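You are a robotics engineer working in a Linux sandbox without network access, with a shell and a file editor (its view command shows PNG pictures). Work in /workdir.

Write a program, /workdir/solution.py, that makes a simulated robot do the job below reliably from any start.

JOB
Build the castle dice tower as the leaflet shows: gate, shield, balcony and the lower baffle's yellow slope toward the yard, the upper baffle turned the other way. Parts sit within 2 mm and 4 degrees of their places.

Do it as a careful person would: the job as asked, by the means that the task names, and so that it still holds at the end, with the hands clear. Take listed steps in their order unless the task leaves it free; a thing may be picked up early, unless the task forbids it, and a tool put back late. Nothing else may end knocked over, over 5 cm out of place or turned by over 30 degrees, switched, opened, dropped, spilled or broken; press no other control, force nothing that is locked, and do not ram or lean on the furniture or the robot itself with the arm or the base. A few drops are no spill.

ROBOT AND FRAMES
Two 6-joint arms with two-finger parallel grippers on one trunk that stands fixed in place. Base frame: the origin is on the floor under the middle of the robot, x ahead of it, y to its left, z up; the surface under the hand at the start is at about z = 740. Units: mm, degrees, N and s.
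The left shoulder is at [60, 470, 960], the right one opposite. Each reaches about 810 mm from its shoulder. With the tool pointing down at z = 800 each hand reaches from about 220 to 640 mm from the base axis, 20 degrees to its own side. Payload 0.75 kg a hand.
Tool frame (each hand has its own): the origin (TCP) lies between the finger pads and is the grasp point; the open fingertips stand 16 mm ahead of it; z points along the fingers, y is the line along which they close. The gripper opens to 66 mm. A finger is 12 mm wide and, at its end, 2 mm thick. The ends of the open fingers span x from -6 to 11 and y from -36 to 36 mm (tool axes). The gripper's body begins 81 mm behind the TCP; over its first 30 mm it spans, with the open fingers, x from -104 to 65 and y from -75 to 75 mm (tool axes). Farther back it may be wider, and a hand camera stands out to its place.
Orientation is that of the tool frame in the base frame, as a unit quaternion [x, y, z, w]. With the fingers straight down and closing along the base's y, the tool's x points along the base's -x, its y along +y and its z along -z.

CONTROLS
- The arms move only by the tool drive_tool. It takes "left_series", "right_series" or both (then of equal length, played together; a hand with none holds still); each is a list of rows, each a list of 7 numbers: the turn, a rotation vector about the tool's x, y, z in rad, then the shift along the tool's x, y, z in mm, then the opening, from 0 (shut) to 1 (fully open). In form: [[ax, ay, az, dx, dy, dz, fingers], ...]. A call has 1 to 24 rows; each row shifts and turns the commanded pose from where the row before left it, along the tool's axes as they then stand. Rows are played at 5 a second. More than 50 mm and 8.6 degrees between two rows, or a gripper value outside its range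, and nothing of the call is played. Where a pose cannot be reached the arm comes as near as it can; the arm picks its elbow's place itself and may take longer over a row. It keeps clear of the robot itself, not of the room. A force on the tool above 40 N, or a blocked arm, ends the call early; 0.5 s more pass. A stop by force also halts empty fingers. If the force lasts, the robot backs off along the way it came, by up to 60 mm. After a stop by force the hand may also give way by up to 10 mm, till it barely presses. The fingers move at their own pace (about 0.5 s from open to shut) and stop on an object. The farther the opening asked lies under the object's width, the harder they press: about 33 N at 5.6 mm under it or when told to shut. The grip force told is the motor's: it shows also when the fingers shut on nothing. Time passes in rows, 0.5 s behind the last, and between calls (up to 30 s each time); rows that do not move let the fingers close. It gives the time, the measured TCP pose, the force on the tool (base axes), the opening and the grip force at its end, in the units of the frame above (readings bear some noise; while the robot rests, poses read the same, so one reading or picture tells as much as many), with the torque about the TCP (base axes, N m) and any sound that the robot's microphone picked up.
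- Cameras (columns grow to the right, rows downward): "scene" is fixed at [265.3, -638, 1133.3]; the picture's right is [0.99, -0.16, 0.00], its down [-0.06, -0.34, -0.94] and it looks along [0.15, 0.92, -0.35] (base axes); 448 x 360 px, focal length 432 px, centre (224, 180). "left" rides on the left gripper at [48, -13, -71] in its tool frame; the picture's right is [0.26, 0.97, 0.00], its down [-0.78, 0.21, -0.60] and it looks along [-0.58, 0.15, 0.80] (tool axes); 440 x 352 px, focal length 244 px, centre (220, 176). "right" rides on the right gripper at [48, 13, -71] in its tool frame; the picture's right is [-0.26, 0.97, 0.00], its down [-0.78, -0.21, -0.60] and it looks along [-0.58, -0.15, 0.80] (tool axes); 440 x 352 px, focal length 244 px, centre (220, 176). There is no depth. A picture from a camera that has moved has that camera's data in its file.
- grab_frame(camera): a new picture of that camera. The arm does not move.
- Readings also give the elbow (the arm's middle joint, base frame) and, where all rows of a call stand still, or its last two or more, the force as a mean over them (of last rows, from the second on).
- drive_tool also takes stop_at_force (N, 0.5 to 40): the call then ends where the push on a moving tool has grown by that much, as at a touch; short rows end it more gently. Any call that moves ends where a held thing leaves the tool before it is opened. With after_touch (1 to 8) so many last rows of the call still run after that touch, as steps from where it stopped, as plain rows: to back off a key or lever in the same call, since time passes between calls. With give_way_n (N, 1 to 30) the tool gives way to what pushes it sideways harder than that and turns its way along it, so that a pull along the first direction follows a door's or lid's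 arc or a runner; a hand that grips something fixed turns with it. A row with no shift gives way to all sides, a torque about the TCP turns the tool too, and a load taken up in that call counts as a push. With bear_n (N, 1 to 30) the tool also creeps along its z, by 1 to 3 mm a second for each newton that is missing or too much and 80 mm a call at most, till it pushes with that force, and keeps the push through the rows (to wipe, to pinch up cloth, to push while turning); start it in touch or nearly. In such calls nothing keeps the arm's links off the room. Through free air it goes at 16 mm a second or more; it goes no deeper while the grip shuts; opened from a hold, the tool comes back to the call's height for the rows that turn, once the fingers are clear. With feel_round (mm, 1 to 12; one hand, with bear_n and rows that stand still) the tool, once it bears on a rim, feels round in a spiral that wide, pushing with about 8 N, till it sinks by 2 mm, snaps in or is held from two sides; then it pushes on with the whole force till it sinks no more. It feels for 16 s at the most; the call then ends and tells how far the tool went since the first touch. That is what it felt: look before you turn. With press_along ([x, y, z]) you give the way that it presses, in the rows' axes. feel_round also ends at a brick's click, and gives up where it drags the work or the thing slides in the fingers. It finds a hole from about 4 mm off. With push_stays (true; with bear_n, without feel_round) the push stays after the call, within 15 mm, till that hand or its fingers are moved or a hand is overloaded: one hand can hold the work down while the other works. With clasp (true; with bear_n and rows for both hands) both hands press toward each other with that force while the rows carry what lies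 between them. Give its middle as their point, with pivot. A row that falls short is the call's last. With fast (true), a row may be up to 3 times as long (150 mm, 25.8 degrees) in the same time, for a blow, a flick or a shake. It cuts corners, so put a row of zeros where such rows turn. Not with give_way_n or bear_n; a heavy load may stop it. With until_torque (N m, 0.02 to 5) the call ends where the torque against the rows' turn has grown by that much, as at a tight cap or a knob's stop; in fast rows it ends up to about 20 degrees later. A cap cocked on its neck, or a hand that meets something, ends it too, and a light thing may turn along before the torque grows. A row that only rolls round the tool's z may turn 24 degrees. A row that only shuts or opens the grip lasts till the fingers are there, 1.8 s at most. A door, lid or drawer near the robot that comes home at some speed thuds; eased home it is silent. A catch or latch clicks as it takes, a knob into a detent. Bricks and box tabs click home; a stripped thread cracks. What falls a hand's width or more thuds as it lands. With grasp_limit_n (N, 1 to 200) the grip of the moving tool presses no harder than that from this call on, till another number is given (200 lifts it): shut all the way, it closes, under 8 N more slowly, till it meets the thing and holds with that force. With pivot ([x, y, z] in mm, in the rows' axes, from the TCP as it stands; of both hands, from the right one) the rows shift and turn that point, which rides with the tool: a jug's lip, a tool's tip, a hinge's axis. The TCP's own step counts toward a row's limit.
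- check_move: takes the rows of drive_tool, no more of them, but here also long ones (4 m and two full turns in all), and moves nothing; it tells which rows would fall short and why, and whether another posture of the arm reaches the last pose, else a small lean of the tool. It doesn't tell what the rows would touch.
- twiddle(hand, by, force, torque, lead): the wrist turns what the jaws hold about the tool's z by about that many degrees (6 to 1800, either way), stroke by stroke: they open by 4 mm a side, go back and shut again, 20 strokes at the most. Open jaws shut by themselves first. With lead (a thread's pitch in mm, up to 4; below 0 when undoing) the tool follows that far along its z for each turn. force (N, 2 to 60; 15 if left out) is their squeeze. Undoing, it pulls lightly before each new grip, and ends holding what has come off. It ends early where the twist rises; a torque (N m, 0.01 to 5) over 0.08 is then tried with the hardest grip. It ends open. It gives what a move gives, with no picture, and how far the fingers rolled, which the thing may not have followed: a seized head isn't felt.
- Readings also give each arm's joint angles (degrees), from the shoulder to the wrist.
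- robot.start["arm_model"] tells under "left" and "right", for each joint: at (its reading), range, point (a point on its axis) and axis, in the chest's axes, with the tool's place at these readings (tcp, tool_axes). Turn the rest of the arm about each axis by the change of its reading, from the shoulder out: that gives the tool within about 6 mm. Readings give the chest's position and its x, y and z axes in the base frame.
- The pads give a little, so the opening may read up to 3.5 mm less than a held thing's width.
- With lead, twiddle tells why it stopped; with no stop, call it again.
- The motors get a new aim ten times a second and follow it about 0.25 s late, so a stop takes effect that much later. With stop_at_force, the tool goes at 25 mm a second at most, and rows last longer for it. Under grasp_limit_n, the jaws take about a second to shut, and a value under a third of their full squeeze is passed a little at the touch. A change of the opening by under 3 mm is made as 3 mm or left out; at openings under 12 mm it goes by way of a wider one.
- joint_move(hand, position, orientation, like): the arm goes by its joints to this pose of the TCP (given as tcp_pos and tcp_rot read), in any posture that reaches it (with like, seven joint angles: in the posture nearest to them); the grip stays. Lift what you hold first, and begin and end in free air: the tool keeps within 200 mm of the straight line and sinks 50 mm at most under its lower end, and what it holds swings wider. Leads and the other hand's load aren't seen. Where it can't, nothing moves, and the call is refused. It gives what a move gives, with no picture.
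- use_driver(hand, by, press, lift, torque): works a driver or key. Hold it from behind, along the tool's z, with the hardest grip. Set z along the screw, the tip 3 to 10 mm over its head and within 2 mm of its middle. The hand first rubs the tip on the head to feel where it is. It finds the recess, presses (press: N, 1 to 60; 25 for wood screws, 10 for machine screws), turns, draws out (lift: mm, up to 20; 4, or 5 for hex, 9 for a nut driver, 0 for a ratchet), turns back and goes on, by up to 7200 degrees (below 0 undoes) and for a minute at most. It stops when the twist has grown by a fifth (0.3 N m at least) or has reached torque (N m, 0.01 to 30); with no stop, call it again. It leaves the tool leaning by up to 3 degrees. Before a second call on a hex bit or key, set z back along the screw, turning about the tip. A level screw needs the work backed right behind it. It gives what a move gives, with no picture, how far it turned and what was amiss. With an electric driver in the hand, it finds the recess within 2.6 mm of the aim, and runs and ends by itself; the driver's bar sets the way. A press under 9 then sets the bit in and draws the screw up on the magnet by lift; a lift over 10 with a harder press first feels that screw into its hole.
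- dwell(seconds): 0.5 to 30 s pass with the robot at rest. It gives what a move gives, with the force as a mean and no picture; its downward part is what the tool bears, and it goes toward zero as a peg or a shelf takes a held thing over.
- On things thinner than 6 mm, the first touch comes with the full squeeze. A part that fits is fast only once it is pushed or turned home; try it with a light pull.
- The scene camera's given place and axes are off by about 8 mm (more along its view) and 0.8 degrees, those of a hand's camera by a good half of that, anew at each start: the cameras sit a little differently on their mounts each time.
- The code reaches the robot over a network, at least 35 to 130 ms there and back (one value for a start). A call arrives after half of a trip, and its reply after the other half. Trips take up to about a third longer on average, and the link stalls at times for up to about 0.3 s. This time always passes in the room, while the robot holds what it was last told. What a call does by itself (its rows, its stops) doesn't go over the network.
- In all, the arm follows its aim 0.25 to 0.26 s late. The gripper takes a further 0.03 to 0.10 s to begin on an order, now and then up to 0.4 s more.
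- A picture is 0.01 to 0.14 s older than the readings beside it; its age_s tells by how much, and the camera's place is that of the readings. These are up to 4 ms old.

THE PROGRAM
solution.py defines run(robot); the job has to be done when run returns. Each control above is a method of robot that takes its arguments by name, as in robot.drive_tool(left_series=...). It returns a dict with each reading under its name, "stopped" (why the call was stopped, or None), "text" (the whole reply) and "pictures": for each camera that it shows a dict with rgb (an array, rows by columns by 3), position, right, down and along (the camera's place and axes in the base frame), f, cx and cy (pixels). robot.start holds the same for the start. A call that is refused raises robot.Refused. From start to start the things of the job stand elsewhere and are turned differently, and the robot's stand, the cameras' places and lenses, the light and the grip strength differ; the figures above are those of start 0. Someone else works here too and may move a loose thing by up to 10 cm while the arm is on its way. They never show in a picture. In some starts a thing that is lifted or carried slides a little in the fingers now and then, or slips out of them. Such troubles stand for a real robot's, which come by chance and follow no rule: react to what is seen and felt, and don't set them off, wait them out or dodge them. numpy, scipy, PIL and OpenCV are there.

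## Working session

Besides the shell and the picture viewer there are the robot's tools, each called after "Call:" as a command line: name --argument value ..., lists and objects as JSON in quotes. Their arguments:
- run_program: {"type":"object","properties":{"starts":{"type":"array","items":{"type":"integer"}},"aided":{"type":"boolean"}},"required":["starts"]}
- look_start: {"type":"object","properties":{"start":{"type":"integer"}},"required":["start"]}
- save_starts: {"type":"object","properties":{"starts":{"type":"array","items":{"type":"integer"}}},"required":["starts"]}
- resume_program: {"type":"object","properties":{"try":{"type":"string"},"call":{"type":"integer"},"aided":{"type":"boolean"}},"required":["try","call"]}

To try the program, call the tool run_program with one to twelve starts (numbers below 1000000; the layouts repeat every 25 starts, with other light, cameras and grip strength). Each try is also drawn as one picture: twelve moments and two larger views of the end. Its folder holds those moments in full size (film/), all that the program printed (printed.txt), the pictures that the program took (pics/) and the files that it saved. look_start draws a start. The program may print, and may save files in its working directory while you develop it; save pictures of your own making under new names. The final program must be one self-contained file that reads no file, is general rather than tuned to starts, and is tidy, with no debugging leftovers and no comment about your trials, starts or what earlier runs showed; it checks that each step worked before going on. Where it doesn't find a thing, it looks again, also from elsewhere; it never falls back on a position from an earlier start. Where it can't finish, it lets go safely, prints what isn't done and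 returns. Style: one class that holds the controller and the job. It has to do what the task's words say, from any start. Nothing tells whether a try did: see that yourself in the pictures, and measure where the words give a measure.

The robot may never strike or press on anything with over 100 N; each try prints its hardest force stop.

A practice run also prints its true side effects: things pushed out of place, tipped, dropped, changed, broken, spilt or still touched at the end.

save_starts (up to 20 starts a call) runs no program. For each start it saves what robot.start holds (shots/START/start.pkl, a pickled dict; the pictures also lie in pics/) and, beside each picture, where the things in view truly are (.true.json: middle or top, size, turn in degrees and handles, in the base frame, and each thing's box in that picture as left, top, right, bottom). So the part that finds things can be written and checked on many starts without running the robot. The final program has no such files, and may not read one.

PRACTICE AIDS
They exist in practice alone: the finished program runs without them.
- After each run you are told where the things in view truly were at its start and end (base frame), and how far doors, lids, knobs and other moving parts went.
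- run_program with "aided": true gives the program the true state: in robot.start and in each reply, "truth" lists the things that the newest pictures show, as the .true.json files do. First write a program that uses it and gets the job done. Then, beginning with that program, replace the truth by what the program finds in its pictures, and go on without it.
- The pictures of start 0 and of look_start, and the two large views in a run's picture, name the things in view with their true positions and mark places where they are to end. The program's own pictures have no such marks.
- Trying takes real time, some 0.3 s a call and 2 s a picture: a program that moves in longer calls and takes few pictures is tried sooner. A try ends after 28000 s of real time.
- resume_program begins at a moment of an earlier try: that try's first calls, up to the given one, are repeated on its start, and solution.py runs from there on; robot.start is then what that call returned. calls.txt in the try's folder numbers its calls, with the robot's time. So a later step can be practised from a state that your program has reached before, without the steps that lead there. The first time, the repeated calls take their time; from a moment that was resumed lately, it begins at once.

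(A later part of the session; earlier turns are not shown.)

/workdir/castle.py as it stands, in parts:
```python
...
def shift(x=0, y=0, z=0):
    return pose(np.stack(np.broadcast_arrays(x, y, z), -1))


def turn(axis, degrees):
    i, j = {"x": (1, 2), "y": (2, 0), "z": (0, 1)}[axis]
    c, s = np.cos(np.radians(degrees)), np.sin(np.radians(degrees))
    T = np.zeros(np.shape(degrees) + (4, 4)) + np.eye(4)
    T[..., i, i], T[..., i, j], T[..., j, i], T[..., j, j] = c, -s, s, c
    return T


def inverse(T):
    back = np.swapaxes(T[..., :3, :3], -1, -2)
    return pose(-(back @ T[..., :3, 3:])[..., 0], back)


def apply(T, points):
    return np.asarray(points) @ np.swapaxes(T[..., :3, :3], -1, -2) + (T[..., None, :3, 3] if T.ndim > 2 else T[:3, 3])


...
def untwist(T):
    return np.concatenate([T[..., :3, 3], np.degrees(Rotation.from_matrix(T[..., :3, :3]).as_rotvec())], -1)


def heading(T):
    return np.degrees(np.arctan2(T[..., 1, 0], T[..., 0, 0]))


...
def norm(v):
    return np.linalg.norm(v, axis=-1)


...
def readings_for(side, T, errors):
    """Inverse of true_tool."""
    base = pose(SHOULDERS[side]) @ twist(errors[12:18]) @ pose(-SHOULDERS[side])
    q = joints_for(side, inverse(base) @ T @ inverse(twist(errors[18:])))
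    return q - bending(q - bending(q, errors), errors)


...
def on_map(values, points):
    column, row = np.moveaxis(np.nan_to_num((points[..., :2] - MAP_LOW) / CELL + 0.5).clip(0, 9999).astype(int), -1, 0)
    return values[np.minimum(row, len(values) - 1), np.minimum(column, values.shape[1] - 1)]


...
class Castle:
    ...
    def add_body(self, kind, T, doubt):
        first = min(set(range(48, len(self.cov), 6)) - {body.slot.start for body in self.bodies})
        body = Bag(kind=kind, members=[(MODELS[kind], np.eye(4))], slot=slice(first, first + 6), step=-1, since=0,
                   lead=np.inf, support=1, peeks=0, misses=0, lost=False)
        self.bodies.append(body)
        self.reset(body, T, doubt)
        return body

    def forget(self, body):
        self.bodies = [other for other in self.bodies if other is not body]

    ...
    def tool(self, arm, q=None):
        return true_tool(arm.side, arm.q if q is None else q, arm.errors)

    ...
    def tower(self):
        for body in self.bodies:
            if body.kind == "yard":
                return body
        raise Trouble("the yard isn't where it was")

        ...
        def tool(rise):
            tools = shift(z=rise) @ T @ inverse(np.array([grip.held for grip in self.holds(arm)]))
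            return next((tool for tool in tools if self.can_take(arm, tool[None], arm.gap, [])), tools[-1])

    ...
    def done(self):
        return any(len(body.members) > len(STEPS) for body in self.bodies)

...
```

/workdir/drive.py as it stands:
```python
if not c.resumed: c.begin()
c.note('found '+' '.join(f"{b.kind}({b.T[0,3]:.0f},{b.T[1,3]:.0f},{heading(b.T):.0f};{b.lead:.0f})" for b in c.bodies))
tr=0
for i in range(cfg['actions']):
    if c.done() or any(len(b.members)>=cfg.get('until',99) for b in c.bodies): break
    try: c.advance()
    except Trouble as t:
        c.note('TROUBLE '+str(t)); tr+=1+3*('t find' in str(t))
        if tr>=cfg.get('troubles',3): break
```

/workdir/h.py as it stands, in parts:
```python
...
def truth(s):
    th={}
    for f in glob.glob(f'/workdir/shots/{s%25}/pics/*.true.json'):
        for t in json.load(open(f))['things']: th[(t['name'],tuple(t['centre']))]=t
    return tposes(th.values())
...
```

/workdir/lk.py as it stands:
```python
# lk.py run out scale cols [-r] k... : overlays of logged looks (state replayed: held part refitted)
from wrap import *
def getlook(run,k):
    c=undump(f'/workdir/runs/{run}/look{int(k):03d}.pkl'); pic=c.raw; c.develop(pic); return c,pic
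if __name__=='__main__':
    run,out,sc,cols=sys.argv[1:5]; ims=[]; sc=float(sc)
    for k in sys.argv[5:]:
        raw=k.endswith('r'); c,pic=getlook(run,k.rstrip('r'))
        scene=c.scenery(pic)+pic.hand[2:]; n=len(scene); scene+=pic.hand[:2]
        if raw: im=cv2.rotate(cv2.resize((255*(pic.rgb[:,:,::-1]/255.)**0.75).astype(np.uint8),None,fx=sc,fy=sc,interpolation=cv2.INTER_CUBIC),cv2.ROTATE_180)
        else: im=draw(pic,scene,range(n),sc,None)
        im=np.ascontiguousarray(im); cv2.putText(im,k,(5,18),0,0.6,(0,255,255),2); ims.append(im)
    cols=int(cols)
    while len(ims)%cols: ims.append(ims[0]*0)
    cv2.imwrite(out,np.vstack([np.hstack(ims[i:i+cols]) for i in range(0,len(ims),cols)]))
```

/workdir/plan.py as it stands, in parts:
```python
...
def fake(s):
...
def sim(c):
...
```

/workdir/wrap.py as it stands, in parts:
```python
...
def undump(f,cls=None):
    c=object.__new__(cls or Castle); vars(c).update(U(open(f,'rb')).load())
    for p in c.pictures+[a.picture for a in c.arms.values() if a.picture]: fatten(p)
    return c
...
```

```bash
cd /workdir && sed -n 301,600p src/g_job.py; cat plan.py h.py; nproc
```

```text
        self.forget(body)
        arm.held = Bag(kind=body.kind, T=twist(off) @ grip.held, gap=arm.gap, grip=grip)

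    def take(self, arm, body, grip):
        self.grasp(arm, body, grip)
        self.withdraw(arm)
        self.look(arm)
        if arm.held.quality < 0.2:
            raise Trouble(f"the {body.kind} doesn't lie in the fingers as it should")

    def withdraw(self, arm):
        """Takes the hand out from among the parts: a held part straight up, empty fingers back along their length."""
        self.glide(arm, shift(z=LIFT) @ self.tool(arm) if arm.held else self.tool(arm) @ shift(z=-BACK_OFF))
        if arm.held and self.clearance(arm, arm.q[None], arm.gap, self.obstacles(), arm.held)[0] < 0:
            self.glide(arm, shift(z=15) @ self.tool(arm))
        arm.engaged = False

    def let_go(self, arm, T, doubt):
        """Leaves the held part, expected at the pose T, and backs off."""
        held, arm.held = arm.held, None
        body = self.add_body(held.kind, T, doubt)
        self.set_fingers(arm, held.grip.opening)
        self.withdraw(arm)
        return body

    def holds(self, arm):
        """The present grip, allowing for all, part or none of the way the part has turned in it; the table does the rest."""
        held = arm.held
        turned = untwist(inverse(PADS) @ held.T @ inverse(held.grip.held) @ PADS) * [0, 0, 0, 1, 1, 0]
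        return [Bag(**vars(held.grip) | dict(held=PADS @ twist(-share * turned) @ inverse(PADS) @ held.T, cost=share * norm(turned)))
                for share in (0, 0.25, 0.5, 1) if share * norm(turned) < 25]

    def leave(self, arm):
        """Lets go of a part that rests on the table and looks where it is."""
        doubt = [8, 8, 4, 4, 4, 20] if arm.held.kind == "yard" else 4
        self.sight(arm, self.let_go(arm, on_table(arm.held.kind, self.tool(arm) @ arm.held.T), ON_TABLE * doubt))

    def somewhere(self, arm):
        """A pose on the table in which the held part can be left."""
        kind, obstacles = arm.held.kind, self.obstacles()
        spots, costs = self.free_spots(kind, obstacles)
        for rest in RESTS[kind]:
            move = self.plan_move(kind, [(arm, grip) for grip in self.holds(arm)], spots @ rest, costs, obstacles)
            if move:
                return move[2]
        raise Trouble(f"no room to put the {kind} down")

    def put_down(self, arm, T):
        def tool(rise):
            tools = shift(z=rise) @ T @ inverse(np.array([grip.held for grip in self.holds(arm)]))
            return next((tool for tool in tools if self.can_take(arm, tool[None], arm.gap, [])), tools[-1])

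        self.travel(arm, tool(LIFT))
        self.update(self.look(arm))
        if any(distance_to(m, apply(inverse(place) @ T, SKINS[arm.held.kind])).min() < 5 for m, place in self.obstacles()):
            raise Trouble(f"the spot for the {arm.held.kind} has been taken")
        arm.engaged = True
        self.glide(arm, tool(6))
        self.settle(arm, tool(6), arm.held.T, np.array([2, 2, 2.5, 1, 1, 1.5]), 2)
        self.glide(arm, shift(z=-7.5) @ tool(6), 3, False)
        self.leave(arm)

    def slide_yard(self, slide):
        arm = slide.arm
        self.note(f"sliding the yard with the {arm.side} hand")
        self.grasp(arm, self.tower, slide.grip)
        tools = slide.poses[1:len(slide.tools)] @ inverse(arm.held.T)
        stations = readings_for(arm.side, shift(z=4) @ tools, arm.errors)
        if not self.hints and within_limits(stations).all():
            stations = [arm.q, *stations]
            self.follow(arm, np.vstack([np.linspace(a, b, int(2.5 * self.steps_between(arm, a, b)) + 2)[1:]
                                        for a, b in zip(stations, stations[1:])]), False)
            self.glide(arm, tools[-1], 4, False)
        self.leave(arm)

    def move(self, body, arm, grip, T):
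        self.note(f"moving the {body.kind} with the {arm.side} hand")
        self.take(arm, body, grip)
        self.put_down(arm, T)

    def lookout(self, arm, tool):
        """A tool pose near the given one from which the tower's top shows best past the held part."""
        pic, best = Bag(**vars(arm.picture)), (np.inf, shift(z=LIFT) @ tool)
        obstacles, tower = self.obstacles(), self.tower
        for x, y, z in itertools.product((-40, -20, 0, 30), (-45, 0, 45), (22, 45)):
            T = shift(z=z) @ tool @ shift(x, y)
            if self.can_take(arm, T[None], arm.gap, obstacles, arm.held):
                view = inverse(T @ arm.mount) @ tower.T
                pic.up, count = view[:3, 2], len(tower.members)
                e = outline(pic, [(m, view @ place) for m, place in tower.members] + pic.hand, range(max(0, count - 2), count))
                motion = edge_motion(pic, e, inverse(T @ arm.mount) @ tool @ arm.held.T)
                doubt = np.linalg.inv((motion.T * e.weight / 8) @ motion + np.diag([0.1, 0.1, 0.5, 4, 4, 0.3]))
                best = min(best, (np.trace(doubt[:3, :3]) + (x * x + y * y + z * z) / 300 ** 2, T), key=lambda option: option[0])
        return best[1]

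    def tool_for(self, arm, place, rise=0):
        return self.tower.T @ shift(z=rise) @ place @ inverse(arm.held.T)

    def standoff(self, place, T):
        """How high the highest corner of a part at T stands over its place on the tower."""
        miss = untwist(inverse(self.tower.T @ place) @ T)
        self.trace("standoff", miss)
        return miss[2] + 0.5 * np.abs(miss[3:5]).sum()

    def approach(self, arm, place):
        """Brings the held part just over a place and looks at both once more."""
        for _ in range(3):
            self.glide(arm, self.tool_for(arm, place, 9))
            self.sight(arm, self.tower)
            if norm(untwist(inverse(self.tool(arm)) @ self.tool_for(arm, place, 9)) * [1, 1, 0.6, 1.5, 1.5, 1.5]) < 5:
                return

    def lead_in(self, arm, place):
        """Dips one corner of the tilted part past its mate and leans it there, which lines up the other corners."""
        way = LEAD_IN[arm.held.kind]
        side = np.sign(apply(inverse(self.tower.T @ place), SHOULDERS[arm.side]) * way.corner)
        corner = shift(*side * way.corner)
        tilted = corner @ turn("y", side[0] * way.tilt[0]) @ turn("x", -side[1] * way.tilt[1]) @ inverse(corner)
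        clear, lean = (place @ shift(*way.at + side * offset) @ tilted for offset in (way.clear, way.lean))
        self.approach(arm, clear)
        self.settle(arm, self.tool_for(arm, clear, 8), arm.held.T @ corner, np.array([1.1, 1.1, 3, 1.2, 1.2, 1]), 4)
        for target, free in ((clear, True), (lean, False)):
            self.glide(arm, self.tool_for(arm, target), 3, free)
            self.settle(arm, self.tool_for(arm, target), arm.held.T @ corner, np.array([1.4, 1.4, 1.3, 1.5, 1.5, 1.5]), 3, free)
        if way.dip:
            self.glide(arm, self.tool_for(arm, lean, -way.dip), 1.5, False)
        level = place @ shift(*np.multiply(way.at, [1, 1, 0]) + side * way.level)
        self.glide(arm, self.tool_for(arm, level, way.at[2] - max(4, way.dip + 1)), 1.5, False)

    def slide_down(self, arm, place):
        """Lets the gate, once it is over the ramp, down along the ramp's back onto the courtyard."""
        self.glide(arm, self.tool_for(arm, place @ shift(y=0.5), 13), 2, False)
        self.sight(arm, self.tower)
        if self.standoff(place, self.tool(arm) @ arm.held.T) < 22:
            place = place @ shift(y=-0.8)
            self.glide(arm, self.tool_for(arm, place, 8), 3, False)
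            self.settle(arm, self.tool_for(arm, place, 8), arm.held.T, np.array([1.2, 0.8, 3, 1.2, 1.2, 1]), 3, False)
            self.glide(arm, self.tool_for(arm, place, -1.5), 1.5, False)

    def slip_on(self, arm, place):
        """Aims the turret closely and lowers it by the shoulder alone, which is the steadiest way."""
        self.approach(arm, place @ shift(z=6))
        self.settle(arm, self.tool_for(arm, place, 11), arm.held.T, np.array([0.5, 0.5, 2, 2, 2, 20]), 10)
        angle = np.degrees(13 / norm(self.tool(arm)[:2, 3] - SHOULDERS[arm.side][:2]))
        self.follow(arm, arm.q + np.linspace(0, 1, 7)[1:, None] * [0, angle, 0, 0, 0, 0], False)

    def seat(self, arm, place):
        """Lowers the held part into its place; gives whether it went in."""
        kind = arm.held.kind
        over = 21 if kind == "gate" else 2
        self.travel(arm, self.lookout(arm, self.tool_for(arm, place, over)))
        self.sight(arm, self.tower)
        arm.engaged = True
        for _ in range(6):
            if norm(untwist(arm.held.T @ inverse(arm.held.grip.held))[3:]) > 16:
                break
            self.glide(arm, self.tool_for(arm, place, over + 17))
            (self.slip_on if kind == "turret" else self.lead_in)(arm, place)
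            self.loosen(self.tower, ON_TABLE * 1.5)
            if kind == "gate":
                self.slide_down(arm, place)
            if 2.5 < self.standoff(place, self.tool(arm) @ arm.held.T) < 8:
                self.glide(arm, self.tool_for(arm, place, -2.5), 1.5, False)
            self.sight(arm, self.tower)
            self.trace("TRY", kind)
            if self.standoff(place, self.tool(arm) @ arm.held.T) < PROUD[kind]:
                return True
        return False

    def build_on(self, body, arm, grip, place):
        self.note(f"putting the {body.kind} on with the {arm.side} hand")
        self.take(arm, body, grip)
        tower = self.tower
        if not self.seat(arm, place):
            if len(tower.members) > 1:
                self.recover()
                _, below = tower.members.pop()
                self.check_seat(arm, self.add_body(STEPS[body.step - 1][0], tower.T @ below, ON_TOWER), below, (90, -90))
            raise Trouble(f"the {body.kind} doesn't go in")
        body = self.let_go(arm, tower.T @ place, ON_TOWER)
        self.loosen(tower, ON_TABLE * 1.5)
        self.check_seat(arm, body, place, (None, 90, -90))

    def check_seat(self, arm, body, place, sides):
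        """Counts a part in with the tower once it is seen in its place, from above (None) or from a side."""
        tower = self.tower
        for side in sides:
            if side:
                arm, T = self.vantage(tower.T @ place @ turn("z", side) @ shift(z=10), 0.75)
                self.set_fingers(arm, 66)
                self.travel(arm, T)
                self.reset(body, tower.T @ place, ON_TOWER)
            pic = self.look(arm)
            verdicts = {self.observe(pic, tower), self.observe(pic, body)}
            miss = untwist(inverse(tower.T @ place) @ body.T)
            self.trace("placed", *verdicts, miss)
            if verdicts == {"found"} and norm(miss[:2]) < 2.5 and self.standoff(place, body.T) < 3.5:
                self.forget(body)
                tower.members.append((MODELS[body.kind], place @ twist(np.clip(miss, -0.5, 0.5) * [1, 1, 0, 0, 0, 1])))
                return
        raise Trouble(f"the {body.kind} doesn't sit right")

    # ------------------------------------------------------------ the job

    def trace(self, *values):
        pass

    def begin(self):
        for arm in self.arms.values():
            self.take_aim(arm)
        self.survey()

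    def done(self):
        return any(len(body.members) > len(STEPS) for body in self.bodies)

    def recover(self):
        """Brings both hands into a known state, empty and clear of the parts."""
        for arm in self.arms.values():
            if arm.aim is None:
                self.take_aim(arm)
            if arm.held and self.slipped(arm):
                self.hints.append((self.tool(arm) @ arm.held.T)[:3, 3])
                self.fallen |= {arm.held.kind} - {"yard"}
                arm.held = None
            if not arm.held and arm.opening == 0:
                self.set_fingers(arm, 24 if arm.gap < 12 else 66)
            if arm.held and arm.held.kind == "yard":
                self.leave(arm)
            if arm.engaged:
                self.withdraw(arm)
            if arm.held:
                self.put_down(arm, self.somewhere(arm))

    def can_go_on(self):
        return "yard" not in self.missing() and not self.tower.lost and bool(self.loose(STEPS[len(self.tower.members) - 1][0]))

    def advance(self):
        self.recover()
        if self.doubtful():
            self.peek(self.doubtful()[0])
        elif self.hints and not self.all_there() or not self.can_go_on():
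            self.look_again()
        else:
            self.hints = []
            self.next_action()()

    def attempt(self, action):
        try:
            action()
            return True
        except (Trouble, self.robot.Refused, ValueError, cv2.error) as trouble:
            self.note(str(trouble))
            return False

    def work(self):
        troubles = 0
        for _ in range(80):
            if self.done() or troubles >= 20:
                break
            troubles += not self.attempt(self.advance if self.backdrop is not None else self.begin)
        self.finish()

    def finish(self):
        if not any(self.attempt(self.recover) for _ in range(3)):
            self.note("a hand isn't clear")
        for arm in self.arms.values():
            self.attempt(lambda: self.park(arm))
        built = max([len(body.members) - 1 for body in self.bodies], default=0)
        print("Not done: " + ", ".join(kind for kind, _ in STEPS[built:]) if built < len(STEPS) else "The tower is built.")


def run(robot):
    Castle(robot).work()
# offline planner test on true layouts with maps from the survey logs
from h import *
import functools
def fake(s):
    L=pickle.load(open(f'/workdir/runs/008_start{s}/log.pkl','rb'))
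    st=pickle.load(open(f'/workdir/shots/{s}/start.pkl','rb'))
    c=Castle(Bag(start=st))
    f=f'/workdir/tmp/surv{s}.pkl'
    if not os.path.exists(f):
        raw=[]
        for l in L:
            c.read(l['read']); arm=c.arms[l['cam']]; raw.append(Bag(arm=arm,q=arm.q,gap=66,shot=l['pic']))
        for arm in c.arms.values():
            shots=[p.shot for p in raw if p.arm is arm]; arm.table=table_colour(shots)
            arm.mount=find_mount(make_picture(dict(shots[0],rgb=np.max([x['rgb'] for x in shots],0)),arm.table),arm.side,66)
        c.take_stock([c.develop(p) for p in raw])
        pickle.dump((c.backdrop,c.room,c.headroom,[(a.errors,a.mount) for a in c.arms.values()],[(b.kind,b.T) for b in c.bodies]),open(f,'wb'))
    c=Castle(Bag(start=st))
    c.backdrop,c.room,c.headroom,e,B=pickle.load(open(f,'rb'))
    for a,(er,m) in zip(c.arms.values(),e): a.errors=er; a.mount=m
    for k,T in B: c.add_body(k,T,ON_TABLE)
    for k,T in truth(s):
        if min(norm(T[:2,3]-b[1][:2,3]) for b in B)>40: c.add_body(k,T,ON_TABLE)
    return c
def gname(g):
    z=inverse(g.held)[:3,2]; return f"{'p' if g.width<10 else 'a'}{np.degrees(np.arccos(min(1,-z[2]))):.0f}/{g.cost:.1f}"
def sim(c):
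    out=[]
    def move(body,arm,grip,T):
        out.append(f"{body.kind[:4]}:{arm.side[0]}{gname(grip)}>{T[0,3]:.0f},{T[1,3]:.0f},{heading(T):.0f}"); body.T=T
    def build(body,arm,grip,place):
        out.append(f"+{body.kind[:2]}{arm.side[0].upper()}{gname(grip)[1:-4] if grip.cost else ''}"); c.forget(body); c.tower.members.append((MODELS[body.kind],place))
    def slide(sl):
        T=sl.poses[len(sl.tools)-1]; out.append(f"SLIDE{len(sl.tools)}:{sl.arm.side[0]}{gname(sl.grip)}>{T[0,3]:.0f},{T[1,3]:.0f},{heading(T):.0f}(sw{wrap(heading(T)-heading(c.tower.T)):.0f})"); c.tower.T=T
    c.slide_yard=slide; c.move=move; c.build_on=build
    try:
        for i in range(30):
            if c.done(): break
            c.next_action()()
    except Trouble as t: out.append('TROUBLE '+str(t))
    return out
if __name__=='__main__':
  for s in map(int,sys.argv[1:]):
    c=fake(s); t0=time.time(); out=sim(c)
    print(s,'%.0fs'%(time.time()-t0),' '.join(out),flush=True)
import os
os.environ['OMP_NUM_THREADS']=os.environ['OPENBLAS_NUM_THREADS']='1'
import pickle,json,glob,time,sys
import castle as C
from castle import *
cv2.setNumThreads(1)
np.set_printoptions(suppress=True,precision=2,linewidth=200)
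NAME={'castle courtyard':'yard','beige ramp':'ramp','gate storey':'gate','baffle floor':'baffle','shield storey':'shield','balcony storey':'balcony','battlements':'crown','red roofed turret':'turret'}
def tposes(things):
    out=[]
    for t in things:
        if t['name'] in NAME:
            n=NAME[t['name']]
            out.append((n,shift(*t['centre'][:2],t['foot_top_z'][0])@turn('z',t['yaw'])@shift(y=4.5*(n=='balcony'))))
    return out
def truth(s):
    th={}
    for f in glob.glob(f'/workdir/shots/{s%25}/pics/*.true.json'):
        for t in json.load(open(f))['things']: th[(t['name'],tuple(t['centre']))]=t
    return tposes(th.values())
def draw(pic,scene,wanted,scale=3,pad=14,gamma=0.75):
    e=outline(pic,scene,wanted)
    im=(255*(np.asarray(pic.rgb)[:,:,::-1]/255.)**gamma).astype(np.uint8)
    im=cv2.resize(im,None,fx=scale,fy=scale,interpolation=cv2.INTER_CUBIC)
    for u in (e.pixel+0.5)*scale-0.5: cv2.circle(im,(int(round(u[0]*4)),int(round(u[1]*4))),4,(255,0,255),-1,cv2.LINE_AA,2)
    if pad is not None and len(e.pixel):
        lo=np.maximum((e.pixel.min(0)-pad)*scale,0).astype(int); hi=((e.pixel.max(0)+pad)*scale).astype(int)
        im=im[lo[1]:hi[1],lo[0]:hi[0]]
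    return cv2.rotate(im,cv2.ROTATE_180)
from vis import tile
def load(s,run='008'):
    L=pickle.load(open(f'/workdir/runs/{run}_start{s}/log.pkl','rb')); c=Castle(Bag(start=None)); pics=[]
    for side,arm in c.arms.items():
        ls=[l for l in L if l['cam']==side]
        arm.table=table_colour([l['pic'] for l in ls])
        top=dict(ls[0]['pic'],rgb=np.max([l['pic']['rgb'] for l in ls],0))
        arm.mount=find_mount(make_picture(top,arm.table),side,66)
        for l in ls:
            pic=make_picture(l['pic'],arm.table); pic.arm=arm; pic.rgb=l['pic']['rgb']; r=l['read']
            pic.q=joints_for(side,pose(r[side+'_tcp_pos'],Rotation.from_quat(r[side+'_tcp_rot']).as_matrix()))
            pic.hand=[(FINGERS[k],inverse(arm.mount)@shift(y=k*33)) for k in(1,-1)]; pic.hand_mask=covered(pic,pic.hand)
            pics.append(pic)
    return c,pics
2
```

```bash
cd /workdir && cat > t50.py <<'E'
from plan import *
for s in range(12):
    print(s,' '.join(f"{k[:4]}({T[0,3]:.0f},{T[1,3]:.0f},{heading(T):.0f})" for k,T in sorted(truth(s),key=lambda t:t[0])))
E
python t50.py; ls tmp/surv*
```

```text
0 baff(483,280,2) baff(574,348,16) balc(379,-73,-26) crow(560,172,74) gate(396,261,37) ramp(249,256,52) shie(535,-51,153) turr(537,104,-86) yard(342,100,135)
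1 baff(403,-18,-65) baff(481,272,-175) balc(472,-229,147) crow(599,240,-39) gate(379,315,161) ramp(378,162,161) shie(294,45,171) turr(493,-29,-90) yard(556,75,100)
2 baff(631,91,166) baff(747,347,10) balc(472,-109,169) crow(616,-72,-151) gate(462,241,37) ramp(600,255,-43) shie(299,-49,16) turr(660,-210,-23) yard(480,55,70)
3 baff(610,-13,-88) baff(506,362,-65) balc(374,-156,113) crow(631,-209,180) gate(468,265,-49) ramp(571,122,-114) shie(503,-38,106) turr(487,-189,-50) yard(402,89,-60)
4 baff(449,-74,88) baff(644,237,88) balc(594,-227,82) crow(561,-56,163) gate(478,212,88) ramp(589,313,-98) shie(407,-207,111) turr(446,30,38) yard(356,58,174)
5 baff(487,389,138) baff(607,410,126) balc(502,-145,57) crow(440,24,7) gate(287,242,-134) ramp(329,141,69) shie(422,-75,-178) turr(322,-101,145) yard(561,202,-72)
6 baff(339,9,48) baff(523,77,-37) balc(438,-367,11) crow(553,-354,11) gate(564,226,51) ramp(504,-258,-62) shie(306,-138,-154) turr(593,-72,-77) yard(494,-113,175)
7 baff(615,-88,-103) baff(571,390,31) balc(519,-148,-109) crow(421,139,157) gate(519,236,45) ramp(347,-110,-6) shie(556,-260,-82) turr(434,41,-32) yard(567,51,-75)
8 baff(634,235,105) baff(403,53,51) balc(435,-222,-121) crow(578,-203,180) gate(615,319,-84) ramp(449,301,-66) shie(429,-74,-20) turr(644,-151,-65) yard(590,18,70)
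9 baff(585,304,173) baff(725,309,-61) balc(597,-190,-130) crow(554,18,158) gate(425,228,177) ramp(567,435,-144) shie(444,-17,-72) turr(433,-95,-179) yard(569,176,94)
10 baff(491,268,142) baff(516,142,69) balc(576,-241,-78) crow(644,-52,-4) gate(361,34,144) ramp(666,122,-117) shie(363,144,-63) turr(368,-228,72) yard(462,-94,-99)
11 baff(589,396,98) baff(349,463,-60) balc(320,133,142) crow(481,194,67) gate(601,77,-178) ramp(535,528,-174) shie(423,-131,-103) turr(437,72,86) yard(400,321,-73)
tmp/surv0.pkl
tmp/surv1.pkl
tmp/surv10.pkl
tmp/surv11.pkl
tmp/surv2.pkl
tmp/surv3.pkl
tmp/surv4.pkl
tmp/surv5.pkl
tmp/surv6.pkl
tmp/surv7.pkl
tmp/surv8.pkl
tmp/surv9.pkl
```

```bash
cd /workdir && cat > t51.py <<'E'
from plan import *
def gapxy(k1,T1,k2,T2):
    a=apply(inverse(T1)@T2,MODELS[k2].p[::5]); m=MODELS[k1]
    return norm(np.maximum(np.abs(a-m.centre)[:,:2]-m.half[:2],0)).min()
if sys.argv[1]=='stat':
    for s in range(12):
        t=truth(s); c=fake(s)
        g=sorted((round(gapxy(*a,*b)),a[0],b[0]) for a,b in itertools.combinations(t,2))
        y=[T for k,T in t if k=='yard'][0]
        print(s,g[:3],'room',min(on_map(c.room,T[:3,3]) for k,T in t),'head',min(on_map(c.headroom,T[:3,3]) for k,T in t),'yardreach',min(norm(y[:2,3]-S[:2]) for S in SHOULDERS.values()).round(), 'far',sorted((int(min(norm(T[:2,3]-S[:2]) for S in SHOULDERS.values())),k) for k,T in t)[-2:])
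    sys.exit()
def layout(seed):
    rng=np.random.default_rng(seed); s=seed%12; c=fake(s)
    y0=c.tower.T[:2,3].copy()
    for b in list(c.bodies): c.forget(b)
    placed=[]
    for k in ['yard']+[k for k,_ in STEPS]:
        for _ in range(5000):
            p=y0+rng.uniform(-60,60,2) if k=='yard' else np.array([rng.uniform(250,750),y0[1]+rng.uniform(-330,330)])
            if k=='yard': p[0]=rng.uniform(330,610)
            T=shift(*p,TABLE_Z)@turn('z',rng.uniform(0,360))
            if min(norm(p-S[:2]) for S in SHOULDERS.values())>725: continue
            if on_map(c.room,apply(T,SKINS[k])).min()<8: continue
            if on_map(c.headroom,T[:3,3])<80: continue
            if all(norm(p-U[:2,3])>85 and gapxy(k2,U,k,T)>14 for k2,U in placed): break
        placed.append((k,T)); c.add_body(k,T,ON_TABLE)
    return c
if __name__=='__main__':
  for seed in range(int(sys.argv[1]),int(sys.argv[2])):
    c=layout(seed); t0=time.time(); out=sim(c)
    print(seed,'OK' if c.done() else 'FAIL',len(out),'%.0fs'%(time.time()-t0),' '.join(out),flush=True)
E
python t51.py stat; (nohup python t51.py 0 120 > tmp/t51a.txt 2>&1 &)
```

```text
0 [(20, 'gate', 'baffle'), (33, 'crown', 'turret'), (45, 'baffle', 'baffle')] room 0.0 head 90.0 yardreach 465.0 far [(601, 'turret'), (633, 'shield')]
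1 [(34, 'yard', 'turret'), (39, 'baffle', 'turret'), (45, 'baffle', 'crown')] room 116.89148 head 130.0 yardreach 634.0 far [(618, 'turret'), (634, 'yard')]
2 [(30, 'yard', 'baffle'), (55, 'yard', 'crown'), (65, 'ramp', 'gate')] room 42.0 head 42.0 yardreach 590.0 far [(685, 'baffle'), (697, 'baffle')]
3 [(21, 'gate', 'baffle'), (38, 'baffle', 'shield'), (53, 'yard', 'ramp')] room 95.0 head 95.0 yardreach 512.0 far [(627, 'crown'), (715, 'baffle')]
4 [(23, 'ramp', 'baffle'), (31, 'yard', 'baffle'), (35, 'yard', 'turret')] room 69.99999 head 69.99999 yardreach 507.0 far [(628, 'baffle'), (649, 'crown')]
5 [(27, 'shield', 'crown'), (31, 'shield', 'balcony'), (34, 'ramp', 'gate')] room 61.922493 head 190.0 yardreach 568.0 far [(568, 'yard'), (585, 'crown')]
6 [(34, 'yard', 'ramp'), (37, 'yard', 'turret'), (44, 'ramp', 'crown')] room 95.0 head 95.0 yardreach 562.0 far [(607, 'baffle'), (665, 'turret')]
7 [(32, 'baffle', 'balcony'), (45, 'crown', 'turret'), (46, 'yard', 'turret')] room 120.829475 head 120.829475 yardreach 658.0 far [(657, 'yard'), (673, 'baffle')]
8 [(27, 'gate', 'baffle'), (31, 'crown', 'turret'), (45, 'shield', 'baffle')] room 120.0 head 120.0 yardreach 697.0 far [(665, 'turret'), (696, 'yard')]
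9 [(34, 'shield', 'turret'), (38, 'shield', 'crown'), (38, 'yard', 'gate')] room 129.92249 head 129.92249 yardreach 588.0 far [(669, 'crown'), (684, 'baffle')]
10 [(31, 'gate', 'shield'), (41, 'yard', 'gate'), (46, 'baffle', 'baffle')] room 95.0 head 95.0 yardreach 550.0 far [(698, 'ramp'), (718, 'crown')]
11 [(52, 'yard', 'crown'), (69, 'yard', 'baffle'), (77, 'balcony', 'crown')] room 79.90699 head 97.999985 yardreach 371.0 far [(548, 'turret'), (668, 'gate')]
```

Call:
run_program --starts '[78,79,81,82,83,84,85,86]' --aided true

```text
start 78: the program ran to its end; ended at 586 s after 353 calls; force stops 0; side effects: none; picture: runs/035_start78/film.png
truly, at the start (base frame, mm): castle courtyard middle [402.0, 89.0, 754.0], turned -60.0 degrees; beige ramp middle [571.0, 122.0, 755.0], turned -114.0 degrees; gate storey middle [468.0, 265.0, 762.0], turned -49.0 degrees; baffle floor middle [610.0, -13.0, 750.0], turned -88.0 degrees; shield storey middle [503.0, -38.0, 756.0], turned 106.0 degrees; baffle floor middle [506.0, 362.0, 750.0], turned -65.0 degrees; balcony storey middle [378.0, -154.0, 756.0], turned 113.0 degrees; battlements middle [631.0, -209.0, 755.0], turned 180.0 degrees; red roofed turret middle [487.0, -189.0, 758.0], turned -50.0 degrees; leaflet middle [785.0, 65.0, 873.0], turned -81.0 degrees
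truly, at the end (base frame, mm): castle courtyard middle [285.0, -30.0, 754.0], turned -9.0 degrees; beige ramp middle [290.0, 1.0, 771.0], turned -9.0 degrees; gate storey middle [290.0, 2.0, 778.0], turned -9.0 degrees; baffle floor middle [290.0, 1.0, 806.0], turned -9.0 degrees; shield storey middle [291.0, 2.0, 828.0], turned -9.0 degrees; baffle floor middle [291.0, 2.0, 850.0], turned 171.0 degrees; balcony storey middle [291.0, -2.0, 872.0], turned -9.0 degrees; battlements middle [292.0, 2.0, 899.0], turned -9.0 degrees; red roofed turret middle [317.0, 25.0, 924.0], turned -13.0 degrees
calls 353 real 982 members [9]

start 79: the program ran to its end; ended at 575 s after 322 calls; force stops 0; side effects: none; picture: runs/035_start79/film.png
truly, at the start (base frame, mm): castle courtyard middle [356.0, 58.0, 754.0], turned 174.0 degrees; beige ramp middle [589.0, 313.0, 755.0], turned -98.0 degrees; gate storey middle [478.0, 212.0, 762.0], turned 88.0 degrees; baffle floor middle [449.0, -74.0, 750.0], turned 88.0 degrees; shield storey middle [407.0, -207.0, 756.0], turned 111.0 degrees; baffle floor middle [644.0, 237.0, 750.0], turned 88.0 degrees; balcony storey middle [598.0, -228.0, 756.0], turned 82.0 degrees; battlements middle [561.0, -56.0, 755.0], turned 163.0 degrees; red roofed turret middle [446.0, 30.0, 758.0], turned 38.0 degrees
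truly, at the end (base frame, mm): castle courtyard middle [293.0, 32.0, 754.0], turned 170.0 degrees; gate storey middle [287.0, 0.0, 778.0], turned 170.0 degrees; baffle floor middle [288.0, 0.0, 806.0], turned 170.0 degrees; shield storey middle [288.0, 0.0, 828.0], turned 171.0 degrees; baffle floor middle [288.0, 0.0, 850.0], turned -9.0 degrees; balcony storey middle [289.0, 5.0, 872.0], turned 171.0 degrees; battlements middle [288.0, 0.0, 899.0], turned 171.0 degrees; red roofed turret middle [262.0, -22.0, 924.0], turned 29.0 degrees
calls 322 real 914 members [9]

start 81: the program ran to its end; ended at 616 s after 351 calls; force stops 0; side effects: none; picture: runs/035_start81/film.png
truly, at the start (base frame, mm): castle courtyard middle [494.0, -113.0, 754.0], turned 175.0 degrees; beige ramp middle [504.0, -258.0, 755.0], turned -62.0 degrees; gate storey middle [564.0, 226.0, 762.0], turned 51.0 degrees; baffle floor middle [339.0, 9.0, 750.0], turned 48.0 degrees; shield storey middle [306.0, -138.0, 756.0], turned -154.0 degrees; baffle floor middle [523.0, 77.0, 750.0], turned -37.0 degrees; balcony storey middle [439.0, -371.0, 756.0], turned 11.0 degrees; battlements middle [553.0, -354.0, 755.0], turned 11.0 degrees; red roofed turret middle [593.0, -72.0, 758.0], turned -77.0 degrees
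truly, at the end (base frame, mm): castle courtyard middle [322.0, 29.0, 754.0], turned -180.0 degrees; beige ramp middle [322.0, -2.0, 771.0], turned -180.0 degrees; gate storey middle [322.0, -3.0, 778.0], turned -180.0 degrees; baffle floor middle [322.0, -3.0, 806.0], turned -180.0 degrees; shield storey middle [323.0, -2.0, 828.0], turned -180.0 degrees; baffle floor middle [323.0, -3.0, 850.0], turned 1.0 degrees; balcony storey middle [322.0, 2.0, 872.0], turned -179.0 degrees; battlements middle [322.0, -3.0, 899.0], turned -179.0 degrees; red roofed turret middle [301.0, -30.0, 924.0], turned 105.0 degrees
calls 351 real 996 members [9]

start 82: the program ran to its end; ended at 170 s after 93 calls; force stops 0; side effects: none; picture: runs/035_start82/film.png
truly, at the start (base frame, mm): castle courtyard middle [567.0, 51.0, 754.0], turned -75.0 degrees; beige ramp middle [347.0, -110.0, 755.0], turned -6.0 degrees; gate storey middle [519.0, 236.0, 762.0], turned 45.0 degrees; baffle floor middle [615.0, -88.0, 750.0], turned -103.0 degrees; shield storey middle [556.0, -260.0, 756.0], turned -82.0 degrees; baffle floor middle [571.0, 390.0, 750.0], turned 31.0 degrees; balcony storey middle [515.0, -147.0, 756.0], turned -109.0 degrees; battlements middle [421.0, 139.0, 755.0], turned 157.0 degrees; red roofed turret middle [434.0, 41.0, 758.0], turned -32.0 degrees
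truly, at the end (base frame, mm): castle courtyard middle [317.0, -2.0, 754.0], turned -89.0 degrees; beige ramp middle [347.0, -110.0, 755.0], turned -6.0 degrees; gate storey middle [519.0, 236.0, 762.0], turned 45.0 degrees; baffle floor middle [447.0, -449.0, 750.0], turned 42.0 degrees; shield storey middle [556.0, -260.0, 756.0], turned -82.0 degrees; baffle floor middle [571.0, 390.0, 750.0], turned 31.0 degrees; balcony storey middle [515.0, -147.0, 756.0], turned -109.0 degrees; battlements middle [421.0, 139.0, 755.0], turned 157.0 degrees; red roofed turret middle [391.0, 273.0, 758.0], turned 86.0 degrees
calls 93 real 259 members [1]

start 83: the program ran to its end; ended at 615 s after 349 calls; force stops 0; side effects: none; picture: runs/035_start83/film.png
truly, at the start (base frame, mm): castle courtyard middle [590.0, 18.0, 754.0], turned 70.0 degrees; beige ramp middle [449.0, 301.0, 755.0], turned -66.0 degrees; gate storey middle [615.0, 319.0, 762.0], turned -84.0 degrees; baffle floor middle [634.0, 235.0, 750.0], turned 105.0 degrees; shield storey middle [429.0, -74.0, 756.0], turned -20.0 degrees; baffle floor middle [403.0, 53.0, 750.0], turned 51.0 degrees; balcony storey middle [431.0, -220.0, 756.0], turned -121.0 degrees; battlements middle [578.0, -203.0, 755.0], turned 180.0 degrees; red roofed turret middle [644.0, -151.0, 758.0], turned -65.0 degrees
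truly, at the end (base frame, mm): castle courtyard middle [338.0, -15.0, 754.0], turned 74.0 degrees; beige ramp middle [308.0, -7.0, 771.0], turned 74.0 degrees; gate storey middle [308.0, -6.0, 778.0], turned 74.0 degrees; baffle floor middle [308.0, -6.0, 850.0], turned -106.0 degrees; shield storey middle [308.0, -6.0, 828.0], turned 74.0 degrees; baffle floor middle [308.0, -6.0, 806.0], turned 74.0 degrees; balcony storey middle [312.0, -8.0, 872.0], turned 75.0 degrees; battlements middle [308.0, -7.0, 899.0], turned 75.0 degrees; red roofed turret middle [288.0, 21.0, 924.0], turned 111.0 degrees
calls 349 real 1000 members [9]

start 84: the program ran to its end; ended at 597 s after 354 calls; force stops 0; side effects: none; picture: runs/035_start84/film.png
truly, at the start (base frame, mm): castle courtyard middle [569.0, 176.0, 754.0], turned 94.0 degrees; beige ramp middle [567.0, 435.0, 755.0], turned -144.0 degrees; gate storey middle [425.0, 228.0, 762.0], turned 177.0 degrees; baffle floor middle [585.0, 304.0, 750.0], turned 173.0 degrees; shield storey middle [444.0, -17.0, 756.0], turned -72.0 degrees; baffle floor middle [725.0, 309.0, 750.0], turned -61.0 degrees; balcony storey middle [594.0, -187.0, 756.0], turned -130.0 degrees; battlements middle [554.0, 18.0, 755.0], turned 158.0 degrees; red roofed turret middle [433.0, -95.0, 758.0], turned -179.0 degrees
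truly, at the end (base frame, mm): castle courtyard middle [326.0, 30.0, 754.0], turned 121.0 degrees; beige ramp middle [299.0, 14.0, 771.0], turned 121.0 degrees; gate storey middle [298.0, 14.0, 778.0], turned 121.0 degrees; baffle floor middle [298.0, 14.0, 806.0], turned 121.0 degrees; shield storey middle [298.0, 14.0, 828.0], turned 122.0 degrees; baffle floor middle [298.0, 14.0, 850.0], turned -58.0 degrees; balcony storey middle [302.0, 16.0, 872.0], turned 122.0 degrees; battlements middle [298.0, 13.0, 899.0], turned 122.0 degrees; red roofed turret middle [264.0, 17.0, 924.0], turned -139.0 degrees
calls 354 real 960 members [9]

start 85: the program ran to its end; ended at 641 s after 367 calls; force stops 0; side effects: none; picture: runs/035_start85/film.png
truly, at the start (base frame, mm): castle courtyard middle [462.0, -94.0, 754.0], turned -99.0 degrees; beige ramp middle [666.0, 122.0, 755.0], turned -117.0 degrees; gate storey middle [361.0, 34.0, 762.0], turned 144.0 degrees; baffle floor middle [491.0, 268.0, 750.0], turned 142.0 degrees; shield storey middle [363.0, 144.0, 756.0], turned -63.0 degrees; baffle floor middle [516.0, 142.0, 750.0], turned 69.0 degrees; balcony storey middle [572.0, -242.0, 756.0], turned -78.0 degrees; battlements middle [644.0, -52.0, 755.0], turned -4.0 degrees; red roofed turret middle [368.0, -228.0, 758.0], turned 72.0 degrees
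truly, at the end (base frame, mm): castle courtyard middle [280.0, 25.0, 754.0], turned -171.0 degrees; beige ramp middle [285.0, -6.0, 771.0], turned -171.0 degrees; gate storey middle [286.0, -7.0, 778.0], turned -171.0 degrees; baffle floor middle [286.0, -7.0, 850.0], turned 9.0 degrees; shield storey middle [286.0, -6.0, 828.0], turned -171.0 degrees; baffle floor middle [286.0, -7.0, 806.0], turned -171.0 degrees; balcony storey middle [286.0, -2.0, 872.0], turned -171.0 degrees; battlements middle [286.0, -7.0, 899.0], turned -171.0 degrees; red roofed turret middle [269.0, -37.0, 924.0], turned 115.0 degrees
calls 367 real 1036 members [9]

start 86: the program ran to its end; ended at 534 s after 302 calls; force stops 0; side effects: none; picture: runs/035_start86/film.png
truly, at the start (base frame, mm): castle courtyard middle [400.0, 321.0, 754.0], turned -73.0 degrees; beige ramp middle [535.0, 528.0, 755.0], turned -174.0 degrees; gate storey middle [601.0, 77.0, 762.0], turned -178.0 degrees; baffle floor middle [589.0, 396.0, 750.0], turned 98.0 degrees; shield storey middle [423.0, -131.0, 756.0], turned -103.0 degrees; baffle floor middle [349.0, 463.0, 750.0], turned -60.0 degrees; balcony storey middle [323.0, 137.0, 756.0], turned 142.0 degrees; battlements middle [481.0, 194.0, 755.0], turned 67.0 degrees; red roofed turret middle [437.0, 72.0, 758.0], turned 86.0 degrees
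truly, at the end (base frame, mm): castle courtyard middle [318.0, -5.0, 754.0], turned 58.0 degrees; gate storey middle [291.0, 12.0, 778.0], turned 58.0 degrees; baffle floor middle [291.0, 12.0, 850.0], turned -122.0 degrees; shield storey middle [291.0, 12.0, 828.0], turned 58.0 degrees; baffle floor middle [291.0, 11.0, 806.0], turned 58.0 degrees; balcony storey middle [294.0, 10.0, 872.0], turned 58.0 degrees; battlements middle [290.0, 12.0, 899.0], turned 58.0 degrees; red roofed turret middle [279.0, 44.0, 924.0], turned 57.0 degrees
calls 302 real 880 members [9]
```

```bash
cd /workdir && tail -60 runs/035_start82/log.txt | cut -c1-220; cut -c1-260 tmp/t51a.txt | grep FAIL; grep -c OK tmp/t51a.txt
```

```text
  [32 42s]    votes baffle 0.84
  [32 42s]    votes gate 0.92
  [32 42s]    votes crown 0.88
  [32 42s]    votes yard 0.82
  [32 42s]    votes turret 0.79
  [32 42s]    votes ramp 0.84
  [32 42s]    votes balcony 0.91
  [32 42s]    votes baffle 0.78
  [32 42s]    votes shield 0.88
[32 42s 89r] found baffle(571,400,31;4903) gate(521,245,45;1805) crown(424,146,158;588) yard(570,59,-74;12000) turret(438,48,1;1060) ramp(352,-104,-6;936) balcony(525,-141,-109;1228) baffle(620,-79,-102;1755) shield(563,
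[32 42s 100r] moving the turret with the left hand
  [36 67s] look1
  [36 67s]      turret found 0.52 0.95 343 [-0.19  0.32  0.27 -0.11  0.05 -1.17]
  [40 73s]   settle 3 [ 1.88  0.23  6.67 -0.04  0.55  0.15] > [ 2.49 -0.05  9.2   0.12  0.62  0.17] 3.11
  [41 75s]   settle 0 [-0.22  0.69 -1.19 -0.29  0.05 -0.15] > [-0.22  0.69 -1.19 -0.29  0.05 -0.15] 0.79
  [42 75s] look2
  [42 75s]      turret found 0.49 0.96 438 [-0.22  0.28  0.53  0.09  0.    0.24]
  [45 79s] look3 held 0.54 [ 0.31 -0.08 -0.1   0.18  0.45  0.  ]
  [48 86s] look4 held 0.56 [ 0.08 -0.03 -0.17 -0.14  0.13 -0.  ]
  [48 86s]      gate found 0.64 0.97 259 [-0.74  2.05  1.53 -0.28  0.07  0.1 ]
  [49 88s]   settle 0 [-0.1  -0.08  0.36 -0.03  0.11  0.19] > [-0.1  -0.08  0.36 -0.03  0.11  0.19] 0.23
  [53 93s] look5
  [53 93s]      turret found 0.56 0.94 333 [-0.61 -0.64  0.64  0.26  0.1   0.01]
[53 93s 159r] sliding the yard with the left hand
  [56 100s] look6
  [56 100s]      yard found 0.58 0.89 2267 [ 0.06 -0.77  0.39  0.03 -0.01 -0.13]
  [58 103s]   settle 1 [-0.71  1.82  1.86 -0.24  0.08 -0.1 ] > [-0.63  0.08  1.42  0.02 -0.12 -0.13] 0.55
  [60 107s]   settle 1 [-0.67 -0.16 -2.33  0.02  0.06  0.02] > [ 0.28  0.56  0.42 -0.26  0.26 -0.06] 0.58
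  [61 107s] look7
  [61 107s]      yard found 0.5 0.91 1921 [ 0.12  0.09  0.25  0.09 -0.13  0.05]
  [68 120s] look8
  [68 120s]      yard found 0.38 0.82 2906 [-0.13  7.91  3.86  1.16 -0.42  0.27]
  [68 120s]      ramp found 0.64 0.93 394 [ 2.4  -1.59 -3.74 -0.15 -0.16  0.18]
[68 120s 194r] moving the baffle with the right hand
  [71 130s] look9
  [71 130s]      baffle found 0.56 0.94 1916 [-0.28  0.43  0.83  0.6   0.1   0.26]
  [73 133s]   settle 1 [ 0.6  -1.51  1.19  0.22  0.35  0.03] > [-0.87  1.19 -0.71 -0.22  0.22  0.15] 0.93
  [75 137s]   settle 1 [ 1.38 -1.64  1.4   0.24  0.24  0.12] > [ 0.8   0.36  0.21 -0.17  0.43  0.36] 0.73
  [76 137s] look10
  [76 137s]      baffle found 0.46 0.94 1922 [-0.28  0.45 -0.03  0.27  0.02  0.08]
  [79 140s] look11 held 0.51 [-2.4  -0.59  4.52  0.38 37.47  6.85]
  [84 155s] look12 held 0.42 [-3.4  -0.5   8.89  0.96  1.21  0.41]
  [84 155s]      ramp found 0.67 0.95 192 [-1.01  1.11 -1.13  0.05  0.07 -0.02]
  [84 155s]      yard found 0.34 0.92 154 [-0.29  0.47  1.1  -0.55 -0.02 -0.07]
  [85 158s]   settle 0 [-1.01 -0.19 -0.92 -0.22  0.05 -0.05] > [-1.01 -0.19 -0.92 -0.22  0.05 -0.05] 0.67
[85 158s 240r] TROUBLE the right arm can't follow a straight line here
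  [90 165s] look13 held 0.43 [ 2.8   1.16 -6.45 -0.35 -5.51 -0.37]
  [90 165s]      ramp found 0.62 0.81 87 [-0.88  2.1  -0.9   0.36  0.15  0.1 ]
  [90 165s]      balcony found 0.42 0.87 222 [ 0.55  0.58 -2.28  0.61 -0.24  0.  ]
  [91 167s]   settle 0 [-1.13 -0.33 -1.48 -0.05 -0.12  0.24] > [-1.13 -0.33 -1.48 -0.05 -0.12  0.24] 0.86
[93 170s 259r] TROUBLE the right arm can't follow a straight line here
[93 170s 259r] TROUBLE the right arm can't follow a straight line here
[93 170s 259r] TROUBLE the right arm can't follow a straight line here
[93 170s 259r] TROUBLE the right arm can't follow a straight line here
[93 170s 259r] TROUBLE the right arm can't follow a straight line here
[93 170s 259r] TROUBLE the right arm can't follow a straight line here
[93 170s 259r] TROUBLE the right arm can't follow a straight line here
[93 170s 259r] TROUBLE the right arm can't follow a straight line here
[93 170s 259r] TROUBLE the right arm can't follow a straight line here
[93 170s 259r] end
23 FAIL 1 2s TROUBLE found no way to get at the yard
28 FAIL 9 63s ramp:ra0/0.0>410,-260,60 baff:la0/0.0>450,520,0 SLIDE12:lp15/3.5>315,-21,50(sw38) +raR +gaL +baL +shR balc:la0/0.0>490,380,-30 TROUBLE found no way to get at the baffle
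80 FAIL 8 10s SLIDE12:lp0/2.0>284,32,-170(sw-24) gate:la15/1.8>450,340,75 +raR +gaL +baL12 +shL balc:ra15/1.5>470,-400,105 TROUBLE found no way to get at the baffle
89 FAIL 2 4s crow:la0/0.0>450,560,-30 TROUBLE found no way to get at the yard
107 FAIL 2 4s turr:la0/0.0>470,440,-15 TROUBLE found no way to get at the yard
116 FAIL 2 13s crow:la0/0.0>450,300,-135 TROUBLE found no way to get at the yard
114
```

```bash
cd /workdir && ls runs/035_start82/*.pkl | tr '\n' ' '; cat > t52.py <<'E'
from wrap import *
for f in ['look010','look011','look012','ck0085','look013','ck0093']:
    c=undump(f'runs/035_start82/{f}.pkl'); a=c.arms['right']
    print(f,a.q,c.tool(a)[:3,3],c.tool(a)[:3,2],a.engaged,a.opening,a.held and untwist(a.held.T@inverse(a.held.grip.held)), a.held and (inverse(a.held.grip.held)[:3,2],a.held.grip.width))
print(readings_for('right',c.tool(a)@shift(z=-np.arange(0,60,10)),a.errors))
E
python t52.py; python lk.py 035_start82 tmp/o.png 1.3 2 10 11 12 13
```

```text
runs/035_start82/ck0032.pkl runs/035_start82/ck0053.pkl runs/035_start82/ck0068.pkl runs/035_start82/ck0085.pkl runs/035_start82/ck0093.pkl runs/035_start82/look001.pkl runs/035_start82/look002.pkl runs/035_start82/look003.pkl runs/035_start82/look004.pkl runs/035_start82/look005.pkl runs/035_start82/look006.pkl runs/035_start82/look007.pkl runs/035_start82/look008.pkl runs/035_start82/look009.pkl runs/035_start82/look010.pkl runs/035_start82/look011.pkl runs/035_start82/look012.pkl runs/035_start82/look013.pkl look010 [ 42.73  65.86  43.32 -30.81  51.89  59.9 ] [593.94 -74.69 761.64] [ 0.54  0.   -0.84] True 66 None None
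look011 [ 42.73  64.76  44.23 -30.66  53.33  59.28] [590.97 -79.07 766.97] [ 0.53 -0.01 -0.85] False 0 [-1.    0.   -0.01  0.   -0.5   0.  ] (array([ 0.  ,  0.54, -0.84]), np.float64(54.0))
look012 [  19.54   63.4    51.87   14.46  116.22 -165.2 ] [ 437.28 -280.94  787.85] [-0.78 -0.   -0.63] False 0 [-3.2  -0.7   5.11  0.41 36.97  6.84] (array([ 0.  ,  0.54, -0.84]), np.float64(54.0))
ck0085 [  19.23   69.39   43.75   14.34  119.07 -165.6 ] [ 447.23 -281.34  768.93] [-0.79 -0.01 -0.62] True 0 [-6.48 -1.31 14.05  1.27 38.12  7.55] (array([ 0.  ,  0.54, -0.84]), np.float64(54.0))
look013 [ -12.01   65.65   53.52   27.56  117.85 -154.23] [ 477.6  -468.13  786.99] [-0.65  0.59 -0.48] False 0 [-6.48 -1.31 14.05  1.27 38.12  7.55] (array([ 0.  ,  0.54, -0.84]), np.float64(54.0))
ck0093 [ -11.33   64.45   58.75   25.91  110.09 -155.96] [ 473.87 -462.12  763.07] [-0.61  0.58 -0.54] True 66.0 None None
[[ -11.33   64.45   58.75   25.91  110.09 -155.96]
 [ -11.79   65.29   55.71   25.9   112.22 -155.23]
 [ -12.24   66.28   52.4    25.97  114.45 -154.44]
 [ -12.67   67.45   48.76   26.12  116.82 -153.54]
 [ -13.1    68.86   44.66   26.39  119.37 -152.5 ]
 [ -13.51   70.59   39.92   26.83  122.18 -151.25]]
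```

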